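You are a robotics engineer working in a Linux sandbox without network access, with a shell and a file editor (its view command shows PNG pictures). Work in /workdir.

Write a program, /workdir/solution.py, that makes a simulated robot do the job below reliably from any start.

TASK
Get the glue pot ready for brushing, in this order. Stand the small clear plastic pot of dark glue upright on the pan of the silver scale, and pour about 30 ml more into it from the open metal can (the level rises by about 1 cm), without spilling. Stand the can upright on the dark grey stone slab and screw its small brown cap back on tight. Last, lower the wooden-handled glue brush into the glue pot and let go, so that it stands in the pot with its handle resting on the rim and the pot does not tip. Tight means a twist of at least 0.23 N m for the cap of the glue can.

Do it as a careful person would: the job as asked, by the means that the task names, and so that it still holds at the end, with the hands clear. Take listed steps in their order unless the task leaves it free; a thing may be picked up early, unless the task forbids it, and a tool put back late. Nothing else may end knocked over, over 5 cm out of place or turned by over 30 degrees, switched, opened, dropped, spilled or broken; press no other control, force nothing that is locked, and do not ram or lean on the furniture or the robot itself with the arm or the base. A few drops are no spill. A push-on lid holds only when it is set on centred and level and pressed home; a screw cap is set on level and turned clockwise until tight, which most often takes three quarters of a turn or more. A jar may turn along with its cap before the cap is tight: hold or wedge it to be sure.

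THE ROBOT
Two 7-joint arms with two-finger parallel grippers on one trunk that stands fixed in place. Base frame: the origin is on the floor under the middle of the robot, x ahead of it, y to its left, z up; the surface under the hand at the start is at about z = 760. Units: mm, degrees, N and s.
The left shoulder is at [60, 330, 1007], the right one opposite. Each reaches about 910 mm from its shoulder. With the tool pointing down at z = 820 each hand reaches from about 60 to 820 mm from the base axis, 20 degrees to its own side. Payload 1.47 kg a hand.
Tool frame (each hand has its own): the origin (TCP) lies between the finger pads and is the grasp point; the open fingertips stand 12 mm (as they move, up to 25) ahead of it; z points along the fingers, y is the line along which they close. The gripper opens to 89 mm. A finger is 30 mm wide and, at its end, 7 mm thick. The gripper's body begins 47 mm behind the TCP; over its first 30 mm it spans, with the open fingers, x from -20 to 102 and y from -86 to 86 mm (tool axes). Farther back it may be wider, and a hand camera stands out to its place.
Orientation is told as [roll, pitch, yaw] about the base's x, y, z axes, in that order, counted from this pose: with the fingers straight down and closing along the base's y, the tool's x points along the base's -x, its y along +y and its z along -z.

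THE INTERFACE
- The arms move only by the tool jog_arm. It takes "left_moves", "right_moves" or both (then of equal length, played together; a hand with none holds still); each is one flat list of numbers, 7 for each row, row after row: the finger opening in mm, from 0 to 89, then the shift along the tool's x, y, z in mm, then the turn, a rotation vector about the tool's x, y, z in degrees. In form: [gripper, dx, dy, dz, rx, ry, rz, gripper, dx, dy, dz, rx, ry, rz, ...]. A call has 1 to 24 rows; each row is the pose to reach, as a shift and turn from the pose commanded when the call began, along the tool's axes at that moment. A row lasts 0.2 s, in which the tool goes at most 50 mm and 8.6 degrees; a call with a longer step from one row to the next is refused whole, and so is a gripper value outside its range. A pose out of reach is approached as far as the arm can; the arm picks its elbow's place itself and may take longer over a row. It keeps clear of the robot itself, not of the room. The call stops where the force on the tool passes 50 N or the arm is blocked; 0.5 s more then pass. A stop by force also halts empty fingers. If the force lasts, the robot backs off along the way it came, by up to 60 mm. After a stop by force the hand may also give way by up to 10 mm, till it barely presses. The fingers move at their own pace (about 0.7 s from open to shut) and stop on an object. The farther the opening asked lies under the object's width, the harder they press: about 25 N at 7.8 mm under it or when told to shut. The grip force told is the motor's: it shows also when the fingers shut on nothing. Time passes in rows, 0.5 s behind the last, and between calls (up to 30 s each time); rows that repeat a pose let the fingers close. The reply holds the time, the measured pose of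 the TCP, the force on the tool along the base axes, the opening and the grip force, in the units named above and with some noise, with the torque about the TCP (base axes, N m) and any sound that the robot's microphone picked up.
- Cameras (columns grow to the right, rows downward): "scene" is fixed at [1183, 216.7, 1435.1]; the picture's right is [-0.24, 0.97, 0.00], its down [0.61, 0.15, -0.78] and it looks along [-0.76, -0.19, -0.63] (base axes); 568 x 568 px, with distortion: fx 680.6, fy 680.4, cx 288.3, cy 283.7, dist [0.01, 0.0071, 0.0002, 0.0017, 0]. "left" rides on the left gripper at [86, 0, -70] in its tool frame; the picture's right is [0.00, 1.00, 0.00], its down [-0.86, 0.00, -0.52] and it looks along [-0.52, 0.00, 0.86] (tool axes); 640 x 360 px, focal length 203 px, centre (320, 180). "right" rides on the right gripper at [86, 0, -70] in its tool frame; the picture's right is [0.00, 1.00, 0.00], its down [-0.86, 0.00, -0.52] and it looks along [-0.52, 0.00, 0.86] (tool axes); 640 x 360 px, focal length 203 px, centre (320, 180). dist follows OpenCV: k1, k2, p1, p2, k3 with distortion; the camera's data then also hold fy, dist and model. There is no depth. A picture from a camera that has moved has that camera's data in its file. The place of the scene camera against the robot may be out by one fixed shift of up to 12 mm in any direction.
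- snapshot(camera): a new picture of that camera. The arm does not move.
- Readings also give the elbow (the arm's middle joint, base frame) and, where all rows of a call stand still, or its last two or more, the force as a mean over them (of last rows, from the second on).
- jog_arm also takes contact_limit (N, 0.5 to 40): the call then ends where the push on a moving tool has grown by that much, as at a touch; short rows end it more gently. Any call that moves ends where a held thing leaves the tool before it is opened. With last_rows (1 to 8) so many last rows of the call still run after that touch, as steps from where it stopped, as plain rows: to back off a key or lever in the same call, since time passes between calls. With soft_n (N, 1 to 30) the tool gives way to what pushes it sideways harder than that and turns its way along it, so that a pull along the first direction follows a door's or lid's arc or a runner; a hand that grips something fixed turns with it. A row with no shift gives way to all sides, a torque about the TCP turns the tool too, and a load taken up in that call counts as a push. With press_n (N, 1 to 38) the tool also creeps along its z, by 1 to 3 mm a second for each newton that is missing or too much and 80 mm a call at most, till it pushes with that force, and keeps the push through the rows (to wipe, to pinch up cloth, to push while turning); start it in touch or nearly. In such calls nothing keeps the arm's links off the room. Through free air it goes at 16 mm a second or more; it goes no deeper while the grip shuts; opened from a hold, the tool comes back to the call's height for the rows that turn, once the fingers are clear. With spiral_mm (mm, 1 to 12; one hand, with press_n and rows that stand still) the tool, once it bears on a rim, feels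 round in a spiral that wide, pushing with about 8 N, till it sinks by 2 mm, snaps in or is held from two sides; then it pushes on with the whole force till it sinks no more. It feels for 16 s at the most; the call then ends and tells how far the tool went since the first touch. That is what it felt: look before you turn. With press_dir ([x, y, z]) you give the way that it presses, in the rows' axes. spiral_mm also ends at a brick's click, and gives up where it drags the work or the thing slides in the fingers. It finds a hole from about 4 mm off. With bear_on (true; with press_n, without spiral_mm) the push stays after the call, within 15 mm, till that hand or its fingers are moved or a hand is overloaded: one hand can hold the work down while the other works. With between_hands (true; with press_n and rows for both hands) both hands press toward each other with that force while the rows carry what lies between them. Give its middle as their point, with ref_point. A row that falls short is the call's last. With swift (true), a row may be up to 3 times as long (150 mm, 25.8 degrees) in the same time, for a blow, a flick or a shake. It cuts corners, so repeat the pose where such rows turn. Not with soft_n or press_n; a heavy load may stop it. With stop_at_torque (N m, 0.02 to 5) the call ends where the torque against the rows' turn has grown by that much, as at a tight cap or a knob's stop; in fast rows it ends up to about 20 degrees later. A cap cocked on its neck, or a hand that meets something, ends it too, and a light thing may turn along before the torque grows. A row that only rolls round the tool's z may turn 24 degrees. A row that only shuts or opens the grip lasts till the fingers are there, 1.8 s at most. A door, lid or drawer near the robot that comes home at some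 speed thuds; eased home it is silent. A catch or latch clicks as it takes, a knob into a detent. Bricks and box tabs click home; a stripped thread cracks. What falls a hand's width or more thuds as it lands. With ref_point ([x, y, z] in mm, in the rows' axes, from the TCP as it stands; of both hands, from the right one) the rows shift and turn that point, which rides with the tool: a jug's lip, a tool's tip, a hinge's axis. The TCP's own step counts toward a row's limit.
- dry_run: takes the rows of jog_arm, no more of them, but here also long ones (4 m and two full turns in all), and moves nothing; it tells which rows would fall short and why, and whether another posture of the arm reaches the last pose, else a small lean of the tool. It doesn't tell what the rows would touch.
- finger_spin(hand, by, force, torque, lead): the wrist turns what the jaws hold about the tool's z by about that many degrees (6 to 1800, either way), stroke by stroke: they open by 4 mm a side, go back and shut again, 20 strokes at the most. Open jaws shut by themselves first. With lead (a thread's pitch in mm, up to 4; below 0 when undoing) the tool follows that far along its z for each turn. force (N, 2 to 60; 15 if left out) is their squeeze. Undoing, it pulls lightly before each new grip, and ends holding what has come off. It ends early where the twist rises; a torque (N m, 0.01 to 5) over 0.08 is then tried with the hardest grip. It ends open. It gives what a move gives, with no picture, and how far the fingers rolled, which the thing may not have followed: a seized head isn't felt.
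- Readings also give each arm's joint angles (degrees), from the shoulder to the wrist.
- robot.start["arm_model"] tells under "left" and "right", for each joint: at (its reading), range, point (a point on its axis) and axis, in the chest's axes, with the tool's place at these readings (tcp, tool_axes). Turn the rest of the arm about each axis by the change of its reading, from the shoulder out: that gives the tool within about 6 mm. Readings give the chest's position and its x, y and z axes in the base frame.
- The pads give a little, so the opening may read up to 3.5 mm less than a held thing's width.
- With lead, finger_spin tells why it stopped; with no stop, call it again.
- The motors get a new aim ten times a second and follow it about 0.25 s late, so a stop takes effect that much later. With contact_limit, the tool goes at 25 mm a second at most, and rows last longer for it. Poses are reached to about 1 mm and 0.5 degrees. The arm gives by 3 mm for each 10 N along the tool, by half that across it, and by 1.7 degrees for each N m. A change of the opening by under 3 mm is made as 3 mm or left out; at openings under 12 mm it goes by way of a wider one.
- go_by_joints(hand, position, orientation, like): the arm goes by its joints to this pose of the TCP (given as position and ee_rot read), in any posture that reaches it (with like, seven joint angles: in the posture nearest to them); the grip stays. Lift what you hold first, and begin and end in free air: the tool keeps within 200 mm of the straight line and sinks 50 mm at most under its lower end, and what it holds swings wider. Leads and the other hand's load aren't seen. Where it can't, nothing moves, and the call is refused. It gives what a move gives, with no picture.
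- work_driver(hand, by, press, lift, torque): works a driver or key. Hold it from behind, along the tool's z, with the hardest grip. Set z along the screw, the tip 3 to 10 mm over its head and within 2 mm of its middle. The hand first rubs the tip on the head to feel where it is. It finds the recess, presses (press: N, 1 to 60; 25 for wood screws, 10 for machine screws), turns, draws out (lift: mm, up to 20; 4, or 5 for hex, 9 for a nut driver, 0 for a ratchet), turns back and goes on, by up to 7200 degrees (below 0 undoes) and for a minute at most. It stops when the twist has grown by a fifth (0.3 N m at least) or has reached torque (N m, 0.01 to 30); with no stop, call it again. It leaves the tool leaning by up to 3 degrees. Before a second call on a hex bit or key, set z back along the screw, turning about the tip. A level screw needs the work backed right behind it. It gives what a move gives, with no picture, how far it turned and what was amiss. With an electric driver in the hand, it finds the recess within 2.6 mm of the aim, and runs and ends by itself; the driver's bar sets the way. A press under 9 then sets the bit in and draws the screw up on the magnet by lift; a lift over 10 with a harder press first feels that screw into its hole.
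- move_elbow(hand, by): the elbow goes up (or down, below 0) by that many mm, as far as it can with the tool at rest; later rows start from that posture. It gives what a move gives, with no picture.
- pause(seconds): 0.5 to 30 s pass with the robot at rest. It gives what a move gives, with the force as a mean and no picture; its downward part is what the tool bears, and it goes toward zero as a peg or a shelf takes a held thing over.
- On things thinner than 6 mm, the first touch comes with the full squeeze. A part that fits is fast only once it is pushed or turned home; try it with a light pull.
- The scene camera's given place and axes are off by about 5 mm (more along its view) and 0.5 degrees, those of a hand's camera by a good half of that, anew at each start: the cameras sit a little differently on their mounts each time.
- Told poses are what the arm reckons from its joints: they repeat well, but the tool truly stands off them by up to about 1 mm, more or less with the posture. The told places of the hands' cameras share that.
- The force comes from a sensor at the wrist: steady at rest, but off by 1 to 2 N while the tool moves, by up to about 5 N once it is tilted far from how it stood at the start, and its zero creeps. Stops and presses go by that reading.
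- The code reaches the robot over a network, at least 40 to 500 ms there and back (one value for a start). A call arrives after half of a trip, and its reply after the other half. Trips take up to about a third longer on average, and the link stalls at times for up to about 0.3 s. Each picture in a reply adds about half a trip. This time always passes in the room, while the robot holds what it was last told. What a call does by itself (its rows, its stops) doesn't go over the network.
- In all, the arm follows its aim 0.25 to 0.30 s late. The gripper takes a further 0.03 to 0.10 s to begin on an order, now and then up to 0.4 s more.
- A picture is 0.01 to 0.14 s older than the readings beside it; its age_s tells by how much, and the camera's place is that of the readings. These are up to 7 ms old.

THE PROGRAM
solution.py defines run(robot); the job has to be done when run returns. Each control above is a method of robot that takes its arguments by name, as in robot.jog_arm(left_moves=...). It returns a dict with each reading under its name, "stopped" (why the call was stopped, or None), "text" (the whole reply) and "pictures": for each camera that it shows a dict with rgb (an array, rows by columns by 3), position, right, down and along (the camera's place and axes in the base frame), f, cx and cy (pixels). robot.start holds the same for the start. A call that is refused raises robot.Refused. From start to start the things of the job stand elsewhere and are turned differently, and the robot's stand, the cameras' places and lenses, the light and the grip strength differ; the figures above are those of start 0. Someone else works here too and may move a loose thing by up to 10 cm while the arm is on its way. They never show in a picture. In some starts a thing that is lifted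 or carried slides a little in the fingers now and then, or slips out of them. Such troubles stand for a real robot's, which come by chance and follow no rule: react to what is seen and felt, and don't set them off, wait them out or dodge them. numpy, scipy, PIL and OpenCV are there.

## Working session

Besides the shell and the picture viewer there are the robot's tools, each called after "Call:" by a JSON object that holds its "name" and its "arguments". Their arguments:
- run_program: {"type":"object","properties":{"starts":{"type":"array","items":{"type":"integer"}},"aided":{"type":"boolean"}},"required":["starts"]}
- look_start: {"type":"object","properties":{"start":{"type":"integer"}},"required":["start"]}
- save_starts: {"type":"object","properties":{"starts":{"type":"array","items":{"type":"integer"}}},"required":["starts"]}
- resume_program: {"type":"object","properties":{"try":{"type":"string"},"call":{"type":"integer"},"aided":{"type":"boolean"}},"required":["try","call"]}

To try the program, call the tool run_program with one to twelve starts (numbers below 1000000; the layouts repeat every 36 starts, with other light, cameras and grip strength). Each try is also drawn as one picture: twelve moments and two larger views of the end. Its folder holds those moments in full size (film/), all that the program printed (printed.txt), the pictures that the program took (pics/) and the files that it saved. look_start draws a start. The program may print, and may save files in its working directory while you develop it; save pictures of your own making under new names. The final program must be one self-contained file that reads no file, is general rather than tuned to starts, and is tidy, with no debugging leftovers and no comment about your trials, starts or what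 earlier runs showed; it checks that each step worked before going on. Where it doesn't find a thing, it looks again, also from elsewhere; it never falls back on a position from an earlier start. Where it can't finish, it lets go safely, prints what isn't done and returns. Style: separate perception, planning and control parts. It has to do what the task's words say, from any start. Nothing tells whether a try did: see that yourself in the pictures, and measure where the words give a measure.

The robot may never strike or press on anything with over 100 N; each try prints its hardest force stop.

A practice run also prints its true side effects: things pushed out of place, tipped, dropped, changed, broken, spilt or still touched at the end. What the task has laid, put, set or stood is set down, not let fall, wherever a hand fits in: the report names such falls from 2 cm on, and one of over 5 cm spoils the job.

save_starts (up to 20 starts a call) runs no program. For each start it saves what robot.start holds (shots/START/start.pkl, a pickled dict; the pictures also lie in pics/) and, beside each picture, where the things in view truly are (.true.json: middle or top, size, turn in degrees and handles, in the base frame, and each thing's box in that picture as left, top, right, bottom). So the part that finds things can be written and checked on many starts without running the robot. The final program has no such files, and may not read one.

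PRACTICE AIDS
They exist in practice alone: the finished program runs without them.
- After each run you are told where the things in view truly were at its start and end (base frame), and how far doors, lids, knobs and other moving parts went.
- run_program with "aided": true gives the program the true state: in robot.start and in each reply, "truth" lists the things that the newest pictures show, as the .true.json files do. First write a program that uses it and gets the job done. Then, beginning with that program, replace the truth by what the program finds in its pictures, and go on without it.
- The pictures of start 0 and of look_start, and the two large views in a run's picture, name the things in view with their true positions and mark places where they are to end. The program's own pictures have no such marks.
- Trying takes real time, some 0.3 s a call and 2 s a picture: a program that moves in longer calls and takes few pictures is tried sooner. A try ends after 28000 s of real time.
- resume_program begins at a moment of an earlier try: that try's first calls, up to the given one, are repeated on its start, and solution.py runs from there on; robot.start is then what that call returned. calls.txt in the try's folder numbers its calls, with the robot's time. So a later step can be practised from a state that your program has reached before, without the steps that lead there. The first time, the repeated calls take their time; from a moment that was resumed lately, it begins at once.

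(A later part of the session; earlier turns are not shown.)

View /workdir/view/h.png

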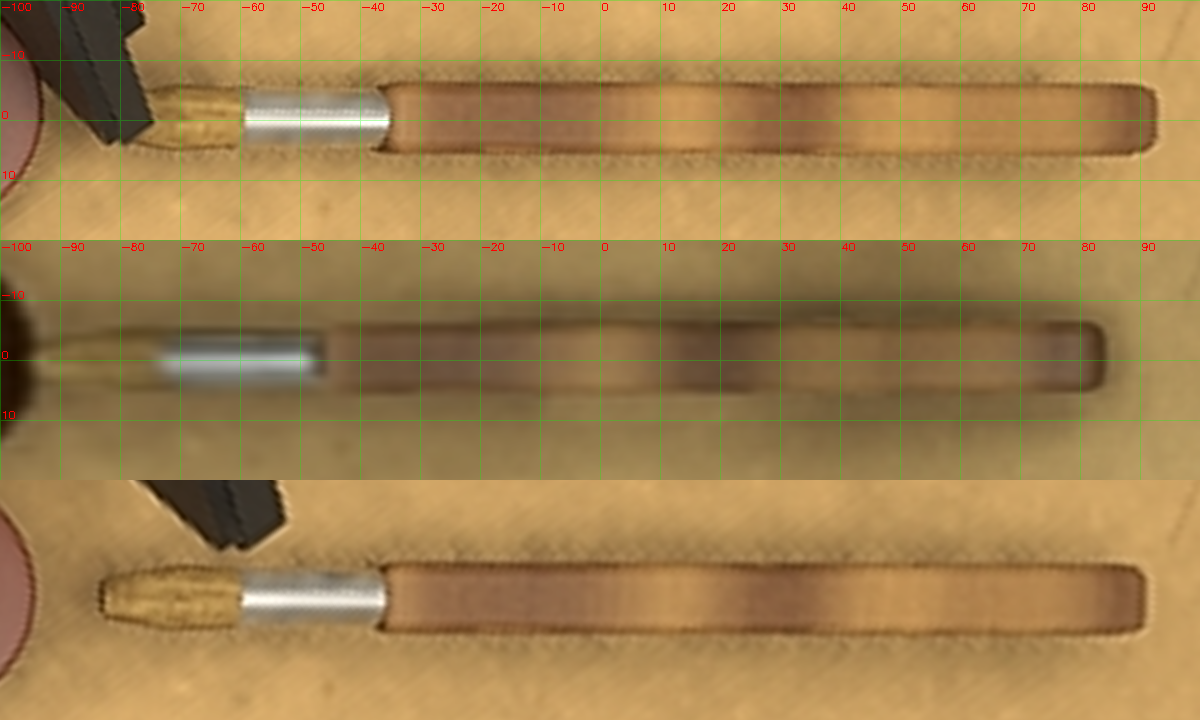

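```bash
cd /workdir; ls; ls dev runs shots | head -100; cat dev/base.py dev/ctl.py dev/plan0.py
```

```text
dev
pics
runs
shots
solution.py
start0
view
dev:
__pycache__
base.py
ctl.py
font.txt
glyphs.py
glyphs2.py
ocr.py
plan0.py
search1.py
search2.py
search3.py
search4.py
search5.py
summ.py
t1.py

runs:
003_start0
004_start0
005_start0
006_start0
007_start0
007_start1
008_start0
009_start0
010_start0
011_start0
012_start0
013_start14
014_start14

shots:
0
1
10
11
12
13
14
15
16
17
18
19
2
20
21
22
23
24
25
26
27
28
29
3
30
31
32
33
34
35
4
5
6
7
8
9
import numpy as np, cv2, pickle, json
from scipy.spatial.transform import Rotation as Rot
R0=np.diag([-1.,1.,-1.])
def rot_of(rpy): return Rot.from_euler('xyz',rpy,degrees=True).as_matrix()@R0
def rpy_of(R): return Rot.from_matrix(R@R0).as_euler('xyz',degrees=True)
def rv(axis,deg):
    a=np.array(axis,float); return Rot.from_rotvec(a/np.linalg.norm(a)*np.radians(deg)).as_matrix()
def tool(az,tilt,roll=0):
    "tilt from straight down toward azimuth az; camera on the upper side when roll=0"
    return rv([0,0,1],az)@rv([0,1,0],-tilt)@R0@rv([0,0,1],180+roll)
class Kin:
    def __init__(s,m,chest):
        s.q0=np.array(m['at']); s.rng=np.array(m['range']); s.P=np.array(m['point'])+chest; s.A=np.array(m['axis']); s.A/=np.linalg.norm(s.A,axis=1)[:,None]
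        s.tcp=np.array(m['tcp'])+chest; s.R=np.array(m['tool_axes']).T
    def fk(s,q):
        R=np.eye(3); t=np.zeros(3); P=[];A=[]
        for i in range(7):
            P.append(R@s.P[i]+t); A.append(R@s.A[i])
            r=Rot.from_rotvec(s.A[i]*np.radians(q[i]-s.q0[i])).as_matrix()
            t=t+R@(s.P[i]-r@s.P[i]); R=R@r
        return R@s.tcp+t,R@s.R,np.array(P),np.array(A)
    def ik(s,p,R,q,it=60):
        q=np.array(q,float)
        for k in range(it):
            pp,RR,P,A=s.fk(q)
            e=np.r_[p-pp,200*Rot.from_matrix(R@RR.T).as_rotvec()]
            if np.linalg.norm(e)<0.3: break
            J=np.vstack([np.cross(A,pp-P).T,200*A.T])
            dq=np.degrees(J.T@np.linalg.solve(J@J.T+100*np.eye(6),e))
            dq*=min(1,15/np.abs(dq).max())
            q=np.clip(q+dq,s.rng[:,0],s.rng[:,1])
        return q,np.linalg.norm(e)
def proj(pic,X):
    X=np.asarray(X,float); d=X-pic['position']; z=d@pic['along']; x=d@pic['right']/z; y=d@pic['down']/z
    if 'dist' in pic and pic['dist'] is not None:
        k1,k2,p1,p2,k3=pic['dist']; r2=x*x+y*y; g=1+k1*r2+k2*r2*r2+k3*r2**3
        x,y=x*g+2*p1*x*y+p2*(r2+2*x*x),y*g+p1*(r2+2*y*y)+2*p2*x*y
    return np.stack([pic['f']*x+pic['cx'],pic.get('fy',pic['f'])*y+pic['cy']],-1)
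def planeview(pic,o,u,v,ur,vr,sc=3,grid=20):
    U,V=np.meshgrid(np.arange(ur[0],ur[1],1/sc),np.arange(vr[0],vr[1],1/sc))
    m=proj(pic,np.array(o)+U[...,None]*np.array(u)+V[...,None]*np.array(v)).astype(np.float32)
    im=cv2.remap(pic['rgb'][:,:,::-1].copy(),m[...,0],m[...,1],cv2.INTER_CUBIC)
    if grid:
        ov=im.copy()
        for a in range(int(np.ceil(ur[0]/grid))*grid,int(ur[1]),grid):
            x=int((a-ur[0])*sc); cv2.line(ov,(x,0),(x,im.shape[0]),(0,255,0),1); cv2.putText(im,str(a),(x+1,10),0,0.35,(0,0,255),1); cv2.putText(ov,str(a),(x+1,10),0,0.35,(0,0,255),1)
        for a in range(int(np.ceil(vr[0]/grid))*grid,int(vr[1]),grid):
            y=int((a-vr[0])*sc); cv2.line(ov,(0,y),(im.shape[1],y),(0,255,0),1); cv2.putText(im,str(a),(1,y-2),0,0.35,(0,0,255),1); cv2.putText(ov,str(a),(1,y-2),0,0.35,(0,0,255),1)
        im=cv2.addWeighted(im,0.7,ov,0.3,0)
    return im
def L(p): return pickle.load(open(p,'rb'))
def track(K,q,p,R,n=20):
    p0,Ra,_,_=K.fk(q); w=Rot.from_matrix(Ra.T@R).as_rotvec()
    for i in range(1,n+1):
        q,e=K.ik(p0+(np.array(p)-p0)*i/n,Ra@Rot.from_rotvec(w*i/n).as_matrix(),q)
    return q,e
def hv(az): return np.array([np.cos(np.radians(az)),np.sin(np.radians(az)),0])
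UP=np.array([0,0,1.])
def sheet(run,names,out='/workdir/view/g.png',cols=3,sc=1.0):
    ims=[]
    for n in names:
        im=L(f'/workdir/runs/{run}/{n}.pkl')['pic']['rgb'][:,:,::-1].copy(); im=cv2.resize(im,(int(640*sc),int(360*sc)),interpolation=cv2.INTER_CUBIC); cv2.putText(im,n,(5,20),0,0.6,(0,255,0),2); ims.append(im)
    while len(ims)%cols: ims.append(ims[0]*0)
    cv2.imwrite(out,np.vstack([np.hstack(ims[i:i+cols]) for i in range(0,len(ims),cols)]))
from base import *
import time
class Bot:
    def __init__(s,robot):
        s.r=robot; s.last=dict(robot.start); s.grip={h:89. if robot.start[h+'_finger_gap']>85 else max(0,robot.start[h+'_finger_gap']-9) for h in('left','right')}
        s.truth={}; s.upd(robot.start); s.aim={h:s.pose(h) for h in('left','right')}
    def upd(s,o):
        s.last.update(o); s.o=o
        for t in o.get('truth',[]) if isinstance(o.get('truth',[]),list) else o['truth'].get('things',[]):
            s.truth[t['name']+('_top' if 'top' in t else '')]=t
        return o
    def pose(s,h): return np.array(s.last[h+'_position']),rot_of(s.last[h+'_ee_rot'])
    def move(s,h,p=None,R=None,grip=None,step=40,turn=8,hold=0,**kw):
        for _ in range(12):
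            p0,Ra=s.aim[h]; pt=p0 if p is None else np.array(p,float); Rt=Ra if R is None else R
            if grip is not None: s.grip[h]=grip
            d=Ra.T@(pt-p0); w=Rot.from_matrix(Ra.T@Rt).as_rotvec(degrees=True)
            n=max(1,int(np.ceil(max(np.linalg.norm(d)/step,np.linalg.norm(w)/turn))))
            rows=[]
            for i in range(min(n+hold,24)):
                f=min(1,(i+1)/n); rows+=[s.grip[h],*(d*f),*(w*f)]
            o=s.upd(s.r.jog_arm(**{h+'_moves':[float(x) for x in rows]},**kw))
            f=min(1,24/n); s.aim[h]=(p0+f*(pt-p0),Ra@Rot.from_rotvec(w*f,degrees=True).as_matrix())
            if o['stopped'] or np.linalg.norm(s.aim[h][0]-s.pose(h)[0])>6: s.aim[h]=s.pose(h)
            if o['stopped'] or n<=24: break
        pp,RR=s.pose(h)
        print(h,'at',pp,'err',np.round(pp-pt,1),round(np.degrees(Rot.from_matrix(RR.T@Rt).magnitude()),1),'q',s.last[h+'_joint angles'],'F',s.last[h+'_contact_force'],'T',s.last[h+'_ft_torque'],'gap',s.last[h+'_finger_gap'],s.last[h+'_gripper_force'],o['stopped'],'t',o['t'])
        return o
    def snap(s,c,name=None):
        o=s.upd(s.r.snapshot(camera=c)); pic=o['pictures'][c]
        if name: pickle.dump(dict(pic=pic,last={k:v for k,v in s.last.items() if k!='pictures'},truth=dict(s.truth)),open(name+'.pkl','wb'))
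        return pic
    def joints(s,h,p,R,like):
        o=s.upd(s.r.go_by_joints(hand=h,position=[float(x) for x in p],orientation=[float(x) for x in rpy_of(R)],like=[float(x) for x in like])); s.aim[h]=(np.array(p,float),R)
        print(h,'joints',s.last[h+'_joint angles'],np.round(like),np.round(s.pose(h)[0]-p,1),o['stopped'],o['t'])
    def wait(s,t): return s.upd(s.r.pause(seconds=t))
    def path(s,h,poses,step=40,turn=8,**kw):
        "poses: (p,R) or (p,R,grip); a repeated pose is one held row"
        seq=[]; p0,Ra=s.aim[h]; g=s.grip[h]
        for w in poses:
            p,R=w[:2]; g=w[2] if len(w)>2 else g; rot=Rot.from_matrix(Ra.T@R).as_rotvec()
            n=max(1,int(np.ceil(max(np.linalg.norm(p-p0)/step,np.degrees(np.linalg.norm(rot))/turn)-1e-6)))
            seq+=[(p0+(p-p0)*i/n,Ra@Rot.from_rotvec(rot*i/n).as_matrix(),g) for i in range(1,n+1)]; p0,Ra=p,R
        for k in range(0,len(seq),24):
            p0,Ra=s.aim[h]; rows=[]
            for p,R,g in seq[k:k+24]: rows+=[g,*(Ra.T@(p-p0)),*Rot.from_matrix(Ra.T@R).as_rotvec(degrees=True)]
            o=s.upd(s.r.jog_arm(**{h+'_moves':[float(x) for x in rows]},**kw)); s.aim[h]=(p,R); s.grip[h]=g
            if o['stopped']: s.aim[h]=s.pose(h); break
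        return o
    def show(s,h,tag=''):
        L=s.last; print(tag,h,L[h+'_position'],L[h+'_ee_rot'],'q',np.round(L[h+'_joint angles']),'F',L[h+'_contact_force'],'T',L[h+'_ft_torque'],'gap',L[h+'_finger_gap'],L[h+'_gripper_force'],(L.get('stopped') or '')[:90],'t',L['t'])
from base import *
def skew(a): return np.array([[0,-a[2],a[1]],[a[2],0,-a[0]],[-a[1],a[0],0]])
def hand_spheres(gap):
    g=gap/2; knee=52+34*gap/89; kz=-45-25*(gap/89)**2
    S=[(0,y,-72,27) for y in(-27,0,27)]+[(0,y,-105,33) for y in(-20,20)]+[(0,0,-140,46),(0,0,-185,45),(0,0,-247,45),(-42,0,-102,23),(93,0,-87,21),(60,0,-110,12)]
    S+=[(0,s*(knee-10),kz,13) for s in(-1,1)]+[(0,s*(g+9),-25,16) for s in(-1,1)]
    return np.array(S,float)
class Arm:
    def __init__(s,m,chest):
        s.q0=np.array(m['at']); s.lo,s.hi=np.array(m['range']).T; s.P=np.array(m['point'])+chest; s.A=np.array(m['axis']); s.A/=np.linalg.norm(s.A,axis=1)[:,None]
        s.tcp=np.array(m['tcp'])+chest; s.R=Rot.from_matrix(np.array(m['tool_axes']).T).as_matrix(); s.K=[skew(a) for a in s.A]; s.K2=[k@k for k in s.K]
    def fk(s,q):
        n=len(q); a=np.radians(q-s.q0); sn,cs=np.sin(a),1-np.cos(a)
        R=np.broadcast_to(np.eye(3),(n,3,3)); t=np.zeros((n,3)); P=np.empty((n,7,3)); A=np.empty((n,7,3))
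        for i in range(7):
            P[:,i]=R@s.P[i]+t; A[:,i]=R@s.A[i]
            R=R@(np.eye(3)+sn[:,i,None,None]*s.K[i]+cs[:,i,None,None]*s.K2[i]); t=P[:,i]-R@s.P[i]
        return R@s.tcp+t,R@s.R,P,A
    def ik(s,p,R,q,it):
        for k in range(it+1):
            pp,RR,P,A=s.fk(q); E=R@RR.transpose(0,2,1)
            e=np.concatenate([p-pp,200*Rot.from_matrix(E,).as_rotvec()],1) if it>6 else np.concatenate([p-pp,100*np.stack([E[:,2,1]-E[:,1,2],E[:,0,2]-E[:,2,0],E[:,1,0]-E[:,0,1]],1)],1)
            if k==it: break
            J=np.concatenate([np.cross(A,pp[:,None]-P),200*A],2)
            dq=np.degrees((J@np.linalg.solve(J.transpose(0,2,1)@J+100*np.eye(6),e[...,None]))[...,0])
            dq*=np.minimum(1,25/(np.abs(dq).max(1,keepdims=True)+1e-9))
            q=np.clip(q+dq,s.lo,s.hi)
        return q,np.linalg.norm(e,axis=1)
    def spheres(s,q,gap):
        p,R,P,A=s.fk(q); H=hand_spheres(gap); C=[p[:,None]+(R@H[:,:3].T).transpose(0,2,1)]
        el,w=P[:,3],P[:,4]; L=[w+35*A[:,5],w-35*A[:,5],el+35*A[:,3],el-35*A[:,3]]; r=[48,48,60,60]
        top=w+A[:,4]*np.sum((el-w)*A[:,4],1,keepdims=True)
        for f in(.25,.5,.75): L.append(w+(top-w)*f); r.append(52)
        L.append((P[:,0]+el)/2); r.append(65)
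        return np.concatenate(C+[np.stack(L,1)],1),np.r_[H[:,3],r]
def clear(C,r,obst):
    d=C[...,2]-760
    for o in obst:
        xy=C[...,:2]-o['c'][:2]
        if 'r' in o: h=np.linalg.norm(xy,axis=-1)-o['r']
        else:
            l=np.abs(xy@rv(UP,o['yaw'])[:2,:2])-o['half']; h=np.linalg.norm(np.maximum(l,0),axis=-1)+np.minimum(l.max(-1),0)
        v=C[...,2]-o['top']; d=np.minimum(d,np.hypot(np.maximum(h,0),np.maximum(v,0))+np.minimum(np.maximum(h,v),0))
    return (d-r).min(-1)
def sweep(arm,q,way,obst,gap):
    "way: list of (p(N,3),R(N,3,3)); returns final q, min clearance, min margin, max err"
    cl=np.full(len(q),1e3); mg=cl.copy(); er=np.zeros(len(q))
    for p,R in way:
        p0,Ra,_,_=arm.fk(q); p=np.broadcast_to(p,p0.shape); w=Rot.from_matrix(Ra.transpose(0,2,1)@R).as_rotvec()
        n=int(np.ceil(max(np.percentile(np.linalg.norm(p-p0,axis=1),90)/60,np.percentile(np.linalg.norm(w,axis=1),90)/.25,1)))
        for i in range(1,n+1):
            q,e=arm.ik(p0+(p-p0)*i/n,Ra@Rot.from_rotvec(w*i/n).as_matrix(),q,3)
            er=np.maximum(er,e); mg=np.minimum(mg,np.minimum(q-arm.lo,arm.hi-q).min(1)); C,r=arm.spheres(q,gap); k=r>=45; cl=np.minimum(cl,clear(C[:,k],r[k],obst))
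    return q,cl,mg,er
```

```bash
cd /workdir; cat dev/search2.py dev/search3.py dev/search4.py dev/search5.py dev/ocr.py dev/font.txt dev/summ.py
```

```text
from plan0 import *
from summ import truth
import itertools,time,sys
np.set_printoptions(precision=0,suppress=True,linewidth=170)
rng=np.random.default_rng(0)
def pourpose(pot,paz,t,h=80,tilt=75):
    a=np.array([hv(x) for x in paz]); dirn=np.stack([a[:,1],-a[:,0],a[:,2]],1); Rp=np.array([tool(x,tilt) for x in paz])
    Q=Rot.from_rotvec(-a*np.radians(-t)).as_matrix(); lip=pot+UP*(62+np.interp(t,[0,30,45,60,75,90,110],[150,125,92,70,55,36,30]))-np.interp(t,[0,30,45],[90,35,10])*dirn
    return lip-(Q@(UP*(166-h)+dirn*16+4*a)[...,None])[...,0],Q@Rp
def search(arm,can,pan,slab,syaw,N=600,tilt=75,h=80):
    pot=pan+[-20,-20,0]
    obst=[dict(c=pot,r=34,top=840),dict(c=pan-[18,0,0],yaw=0,half=[110,85],top=778),dict(c=slab,yaw=syaw,half=[100,100],top=790)]
    az0=np.degrees(np.arctan2(can[1]-330,can[0]-60)); spot=slab+[-40,-20,1]; az1=np.degrees(np.arctan2(spot[1]-330,spot[0]-60))
    gaz=az0+rng.uniform(-25,35,N); paz=rng.uniform(-35,30,N); saz=az1+rng.uniform(-20,35,N)
    TT=lambda a: np.array([tool(x,tilt) for x in a]); HV=lambda a: np.array([hv(x) for x in a])
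    q=rng.uniform([-70,20,50,130,-150,30,40],[10,100,110,155,-100,80,130],(N,7))
    g=can+UP*h; Rg=TT(gaz); Rs=TT(saz)
    q,e=arm.ik(g-80*HV(gaz)+90*UP,Rg,q,25); q0=q
    way=[(g-80*HV(gaz),Rg),(g,Rg),(g+50*UP,Rg)]+[pourpose(pot,paz,t) for t in(0,45,90,110,45,0)]+[(spot+UP*(h+70),Rs),(spot+UP*h,Rs)]
    q,cl,mg,er=sweep(arm,q,way,obst,86)
    sc=np.minimum(cl,3*mg)-1000*(np.maximum(e,er)>3)
    i=np.argmax(sc); return dict(n=(sc>20).sum(),cl=cl[i],mg=mg[i],gaz=gaz[i],paz=paz[i],saz=saz[i],az0=az0,az1=az1,q0=q0[i],q=q[i],spot=spot)
if __name__=='__main__':
 for s in [0,1,9,10,12,13,14,15,18,19,23,24]:
  d=L(f'/workdir/shots/{s}/start.pkl'); T=truth(s)
  arm=Arm(d['arm_model']['left'],np.array(d['chest position']))
  can=np.array(T['refill can of glue']['centre']); can[2]=760
  r=search(arm,can,np.array(T['glue scale pan_top']['top']),np.array(T['granite slab_top']['top']),T['granite slab_top']['yaw'])
  print(s,r['n'],'cl %.0f mg %.0f gaz %.0f paz %.0f saz %.0f'%(r['cl'],r['mg'],r['gaz']-r['az0'],r['paz'],r['saz']-r['az1']),r['q0'],r['q'],'elbow',arm.fk(r['q0'][None])[2][0,3])
from plan0 import *
from summ import truth
np.set_printoptions(precision=0,suppress=True,linewidth=170)
rng=np.random.default_rng(0)
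def TT(a,t): return np.array([tool(x,t) for x in a])
def travel(arm,q,way):
    mg=np.full(len(q),1e3); er=np.zeros(len(q)); gain=er.copy()
    for p,R in way:
        p0,Ra,_,_=arm.fk(q); p=np.broadcast_to(p,p0.shape); w=Rot.from_matrix(Ra.transpose(0,2,1)@R).as_rotvec()
        n=int(np.ceil(max(np.percentile(np.linalg.norm(p-p0,axis=1),90)/40,np.percentile(np.linalg.norm(w,axis=1),90)/.14,1)))
        for i in range(1,n+1):
            q1,e=arm.ik(p0+(p-p0)*i/n,Ra@Rot.from_rotvec(w*i/n).as_matrix(),q,3); gain=np.maximum(gain,np.abs(q1-q).max(1)); q=q1
            er=np.maximum(er,e); mg=np.minimum(mg,np.minimum(q-arm.lo,arm.hi-q).min(1))
    return q,mg,er,gain
def capsearch(arm,cap,can,tilt,N=60,sw=25):
    sh=arm.P[0]; az=lambda p: np.degrees(np.arctan2(p[1]-sh[1],p[0]-sh[0]))
    a0=az(cap)+rng.uniform(-15,15,N); a1=az(can)+rng.uniform(-10,10,N)
    q=rng.uniform([-60,10,-50,60,-60,0,-40],[40,60,50,130,60,80,60],(N,7)); top=can+UP*(160+22)
    q,e=arm.ik(cap+UP*200+np.zeros((N,1)),TT(a0,tilt),q,25); q0=q
    way=[(cap+UP*22,TT(a0,tilt)),(cap+UP*260,TT(a0,tilt)),(top+UP*50,TT(a1+sw,tilt)),(top,TT(a1+sw,tilt))]+[(top,TT(a1+k*sw,tilt)) for k in(-1,1,-1,1)]
    q,mg,er,gain=travel(arm,q,way)
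    sc=np.minimum(mg,25)-gain-1000*(np.maximum(e,er)>2); i=np.argmax(sc)
    return dict(n=(sc>-10).sum(),mg=mg[i],gain=gain[i],er=er[i],a0=a0[i],a1=a1[i],d0=a0[i]-az(cap),d1=a1[i]-az(can),q0=q0[i],q=q[i])
if __name__=='__main__':
 for s in [0,18,9,10,12,19,23,27]:
  d=L(f'/workdir/shots/{s}/start.pkl'); T=truth(s)
  arm=Arm(d['arm_model']['left'],np.array(d['chest position']))
  cap=np.array(T['cap of the glue can']['centre']); sl=np.array(T['granite slab_top']['top']); u=arm.P[0]-sl; u[2]=0; can=sl+50*u/np.linalg.norm(u)
  for tilt in(20,30,40,50):
    r=capsearch(arm,cap,can,tilt); print(s,tilt,'n %d mg %.0f gain %.0f er %.1f d0 %.0f d1 %.0f'%tuple(r[k] for k in('n','mg','gain','er','d0','d1')),r['q0'],r['q'])
 print(arm.lo,arm.hi)
from plan0 import *
from summ import truth
import time
np.set_printoptions(precision=0,suppress=True,linewidth=190)
def TT(a,t,roll=0): return np.array([tool(x,y,r) for x,y,r in np.broadcast(a,t,roll)])
def HV(a): return np.stack([np.cos(np.radians(a)),np.sin(np.radians(a)),0*a],-1)
def route(arm,way,obst,gap,seed=None,rng=np.random.default_rng(0)):
    N=len(way[0][1]); way=[(np.broadcast_to(p,(N,3)),R) for p,R in way]
    q=rng.uniform([-120,-90,-150,20,-170,-80,-170],[120,100,150,160,170,170,170],(N,7)) if seed is None else seed
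    q,e=arm.ik(*way[0],q,30); k=np.nonzero(e<1)[0]; q0=q=q[k]; n=len(k)
    if not n: return None
    cl=np.full(n,1e3); mg=cl.copy(); er=np.zeros(n); gain=er.copy(); el=cl*9
    for p,R in way[1:]:
        p,R=p[k],R[k]; p0,Ra,_,_=arm.fk(q); w=Rot.from_matrix(Ra.transpose(0,2,1)@R).as_rotvec()
        m=int(np.ceil(max(np.linalg.norm(p-p0,axis=1).mean()/50,np.linalg.norm(w,axis=1).mean()/.18,1)))
        for i in range(1,m+1):
            q1,e=arm.ik(p0+(p-p0)*i/m,Ra@Rot.from_rotvec(w*i/m).as_matrix(),q,3); gain=np.maximum(gain,np.abs(q1-q).max(1)); q=q1
            er=np.maximum(er,e); mg=np.minimum(mg,np.minimum(q-arm.lo,arm.hi-q).min(1)); C,r=arm.spheres(q,gap); j=r>=45; cl=np.minimum(cl,clear(C[:,j],r[j],obst)); el=np.minimum(el,C[:,-5,2])
    sc=np.minimum(np.minimum(cl,60),2*np.minimum(mg,30))-gain-100*np.maximum(er-1,0)-np.maximum(1020-el,0)
    i=np.argmax(sc); return dict(i=k[i],n=(sc>10).sum(),sc=sc[i],cl=cl[i],mg=mg[i],er=er[i],gain=gain[i],el=el[i],q0=q0[i],q=q[i])
def spot_on(slab,yaw):
    g=np.linspace(-52,52,27); U=np.stack(np.meshgrid(g,g,[0]),-1).reshape(-1,3); P=slab+U@rv(UP,yaw).T
    dl=np.hypot(P[:,0]-60,P[:,1]-330); dr=np.hypot(P[:,0]-60,P[:,1]+330)
    c=np.maximum(dl-760,0)**2+np.maximum(dr-785,0)**2+.05*(U**2).sum(1); i=c.argmin(); return P[i],dl[i],dr[i]
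if __name__=='__main__':
 rng=np.random.default_rng(1)
 for s in [0,18,16,9,10,12,13,19,23,24,27]:
  d=L(f'/workdir/shots/{s}/start.pkl'); T=truth(s); t0=time.time()
  arm=Arm(d['arm_model']['right'],np.array(d['chest position']))
  sl=np.array(T['granite slab_top']['top']); yaw=T['granite slab_top']['yaw']; pan=np.array(T['glue scale pan_top']['top']); can,dl,dr=spot_on(sl+UP,yaw)
  obst=[dict(c=pan+[-20,-20,0],r=34,top=840),dict(c=pan-[18,0,0],yaw=0,half=[110,85],top=778),dict(c=sl,yaw=yaw,half=[100,100],top=790)]
  N=500; az0=np.degrees(np.arctan2(can[1]+330,can[0]-60)); az=az0+rng.uniform(-20,40,N); R=TT(az,82); g=can+55*UP-8*HV(az)
  r=route(arm,[(g-90*HV(az)+200*UP,R),(g-80*HV(az)+10*UP,R),(g,R)],obst,86)
  print(s,'dl %.0f dr %.0f'%(dl,dr),'n %d sc %.0f cl %.0f mg %.0f gain %.0f er %.1f el %.0f'%tuple(r[k] for k in('n','sc','cl','mg','gain','er','el')),'az %.0f'%(az[r['i']]-az0),r['q0'],r['q'],'%.1fs'%(time.time()-t0))
from search4 import *
def brushway(pot,grip,baz,rng,N,lean=39,s=125,d=22,pre=True):
    az0=np.degrees(np.arctan2(pot[1]+330,pot[0]-60)); az=az0+rng.uniform(-20,20,N); tilt=rng.uniform(55,85,N)
    roll=np.degrees(np.arccos(np.cos(np.radians(lean))/np.sin(np.radians(tilt))))*rng.choice([-1,1],N)
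    R=TT(az,tilt,roll); x=R[:,:,0]; u=x*[1,1,0]; u/=np.linalg.norm(u,axis=1)[:,None]; off=s*x-21*R[:,:,2]
    Rg=TT(baz+0*az,0)
    return [(grip+UP*150,Rg),(grip,Rg),(grip+UP*230,Rg),(pot+UP*130+off-60*HV(az),R),(pot+UP*80+off,R),(pot+UP*7-d*u+off,R),(pot+UP*7-d*u+off-70*R[:,:,2],R)],az-az0,tilt,roll
if __name__=='__main__':
 rng=np.random.default_rng(1)
 for s in [0,18,9,10,12,13,19,24,27]:
  d=L(f'/workdir/shots/{s}/start.pkl'); T=truth(s); t0=time.time()
  arm=Arm(d['arm_model']['right'],np.array(d['chest position']))
  sl=np.array(T['granite slab_top']['top']); yaw=T['granite slab_top']['yaw']; pan=np.array(T['glue scale pan_top']['top']); can,dl,dr=spot_on(sl+UP,yaw)
  obst=[dict(c=pan+[-20,-20,0],r=34,top=840),dict(c=pan-[18,0,0],yaw=0,half=[110,85],top=778),dict(c=sl,yaw=yaw,half=[100,100],top=790),dict(c=can,r=43,top=960)]
  g=np.array(T['glue brush']['centre'])+[40,0,21.5]
  way,az,tilt,roll=brushway(pan+[-20,-20,0],g,0,rng,1000); r=route(arm,way,obst,40); i=r['i']
  print(s,'n %d sc %.0f cl %.0f mg %.0f gain %.0f er %.1f el %.0f'%tuple(r[k] for k in('n','sc','cl','mg','gain','er','el')),'az %.0f tilt %.0f roll %.0f'%(az[i],tilt[i],roll[i]),r['q0'],r['q'],'%.1fs'%(time.time()-t0))
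from base import *
FONT=open('/workdir/dev/font.txt').read()
A=np.array([['.+#'.index(c)/2 for c in r] for r in FONT.split()],np.float32)
GL=[cv2.GaussianBlur(cv2.resize(np.pad(g,((1,1),(0,0))),None,fx=2,fy=2),(0,0),.7) for g in np.hsplit(A,11)]
def read(pic,c):
    im=planeview(pic,c,[0,-1,0],[-1,0,0],(-50,50),(-28,28),sc=2,grid=0)[...,1].astype(np.float32)
    bg=cv2.morphologyEx(cv2.GaussianBlur(im,(0,0),1),cv2.MORPH_CLOSE,np.ones((15,15))); ink=np.clip(1-im/(bg+1),0,1)
    s=np.array([cv2.dilate(cv2.matchTemplate(ink,g,cv2.TM_CCOEFF_NORMED),np.ones((3,3))) for g in GL]); d=s[:10].max(0)
    tot=s[10][:,78:]+d[:,44:-34]+d[:,22:-56]+d[:,:-78]
    y,x=np.unravel_index(tot.argmax(),tot.shape); c=s[:10,y][:,[x,x+22,x+44]]; o=np.sort(c,0)
    return int(''.join(map(str,c.argmax(0)))),round(float(o[-1].min()),2),round(float((o[-1]-o[-2]).min()),2)
if __name__=='__main__':
    from glyphs import S
    for run,n,t in S:
        d=L(f'/workdir/runs/{run}/{n}.pkl'); pan=np.array([618,270,778.]) if run.endswith('start0') else np.array([668,220,778.])
        print(t,read(d['pic'],pan+[-104,0,.5]))
..+####+.......+++......++###+.....++###+........+##+...########+....+####...##########...+++##++....+#####+.............
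.+######+....+####.....+#######+..+#######......+###+...###++#+#+...#######..+#########..+#######+..+#######+............
.###..+##...+#####.....###..+##+.+##+..+##+....++###+...##+........+##+.+##+.......+##+..+##...###..##+..+###............
+##+...##+..++.+##....+##+...###.++++...##+....++###+...##+........##+...++........+##...##+...+##.+##+...+##...+++++.+++
+##....##+.....+##...........##+........##+...+#+++#+...##+.++....+##.............+##+...##+...+##.+##+...+##..+#####+##+
+##....##+.....+##..........+##+.......+#+...+#++++#+..+#######+..+##+++++........##+.....##+.+##+.+##+...+##+.###..+###+
+##....###.....+##.........+##+.....+####....+#+..+#+..+########+.+########......+##......+#####+..+###+.+###++##+...+##+
+##....###.....+##........+###......++###+..+++...+#+..+##+...###.+###..+##+.....##+......##++###+..+########++##+...+##+
+##....##+.....+##.......+##+..........+##+.+++..+##+.........+##.+##+...+##....+##+.....##+...+##...+###++##++##....+##+
+##....##+.....+##......+##+............+##.##########+.......+##++##....+##....###......##+...+##+.......+##.+##....+##+
+##+...##+.....+##.....+##+......+#+....+##.+#########+.++....+##.+##+...+##...+###......##+...+##+.+++...+##.+##+...+##+
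.###..+##......+##+...+###+.++++.+##+..+##+.......##+..+##+..+##+..###..+##+...+##+......###...+##..###++###+..###+.+###+
.+######+...+########++#########..+#######+.......##+...########...+#######....+##.......+###++##+..+######+...+########+
..+####+....+########++#########...+####+.........##+....+####+.....+####++....###........+#####+....++##++.....+##+..##+
.....................................................................................................................+##+
...............................................................................................................##+...+##.
...............................................................................................................+###+###+.
................................................................................................................+####++..
import json,pickle,sys,glob,numpy as np
def truth(s):
    T={}
    for c in ['scene','left','right']:
        for t in json.load(open(f'/workdir/shots/{s}/pics/000_{c}.true.json'))['things']:
            k=t['name']+('_top' if 'top' in t else '')
            T.setdefault(k,dict(t,seen=''))
            if 'box' in t: T[k]['seen']+=c[0]
    return T
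if __name__=='__main__':
  for s in range(36):
    T=truth(s); d=pickle.load(open(f'/workdir/shots/{s}/start.pkl','rb'))
    o=f'{s:2d} '
    for k,n in [('glue pot','pot'),('glue scale pan_top','pan'),('refill can of glue','can'),('granite slab','slab'),('glue brush','br'),('cap of the glue can','cap'),('lid of the glue pot','lid')]:
        t=T.get(k)
        if t is None: o+=f'{n} NONE '; continue
        c=t.get('centre',t.get('top'))
        o+=f"{n} {c[0]:4.0f},{c[1]:4.0f},{c[2]:3.0f} y{t['yaw']:4.0f} {t['seen']:3s}| "
    print(o)
  for s in range(36):
    T=truth(s); d=pickle.load(open(f'/workdir/shots/{s}/start.pkl','rb'))
    print(s,d['left_position'],d['left_ee_rot'],d['right_position'],d['right_ee_rot'],d['chest position'],d['pictures']['scene']['position'],d['pictures']['scene']['f'],d['pictures']['scene']['rgb'].shape,d['pictures']['left']['f'],d['pictures']['right']['f'])
  sz={}
  for s in range(36):
    for k,t in truth(s).items(): sz.setdefault(k,set()).add((tuple(t.get('size',())),tuple(t.get('foot_top_z',()))))
  for k,v in sz.items(): print(k,v)
```

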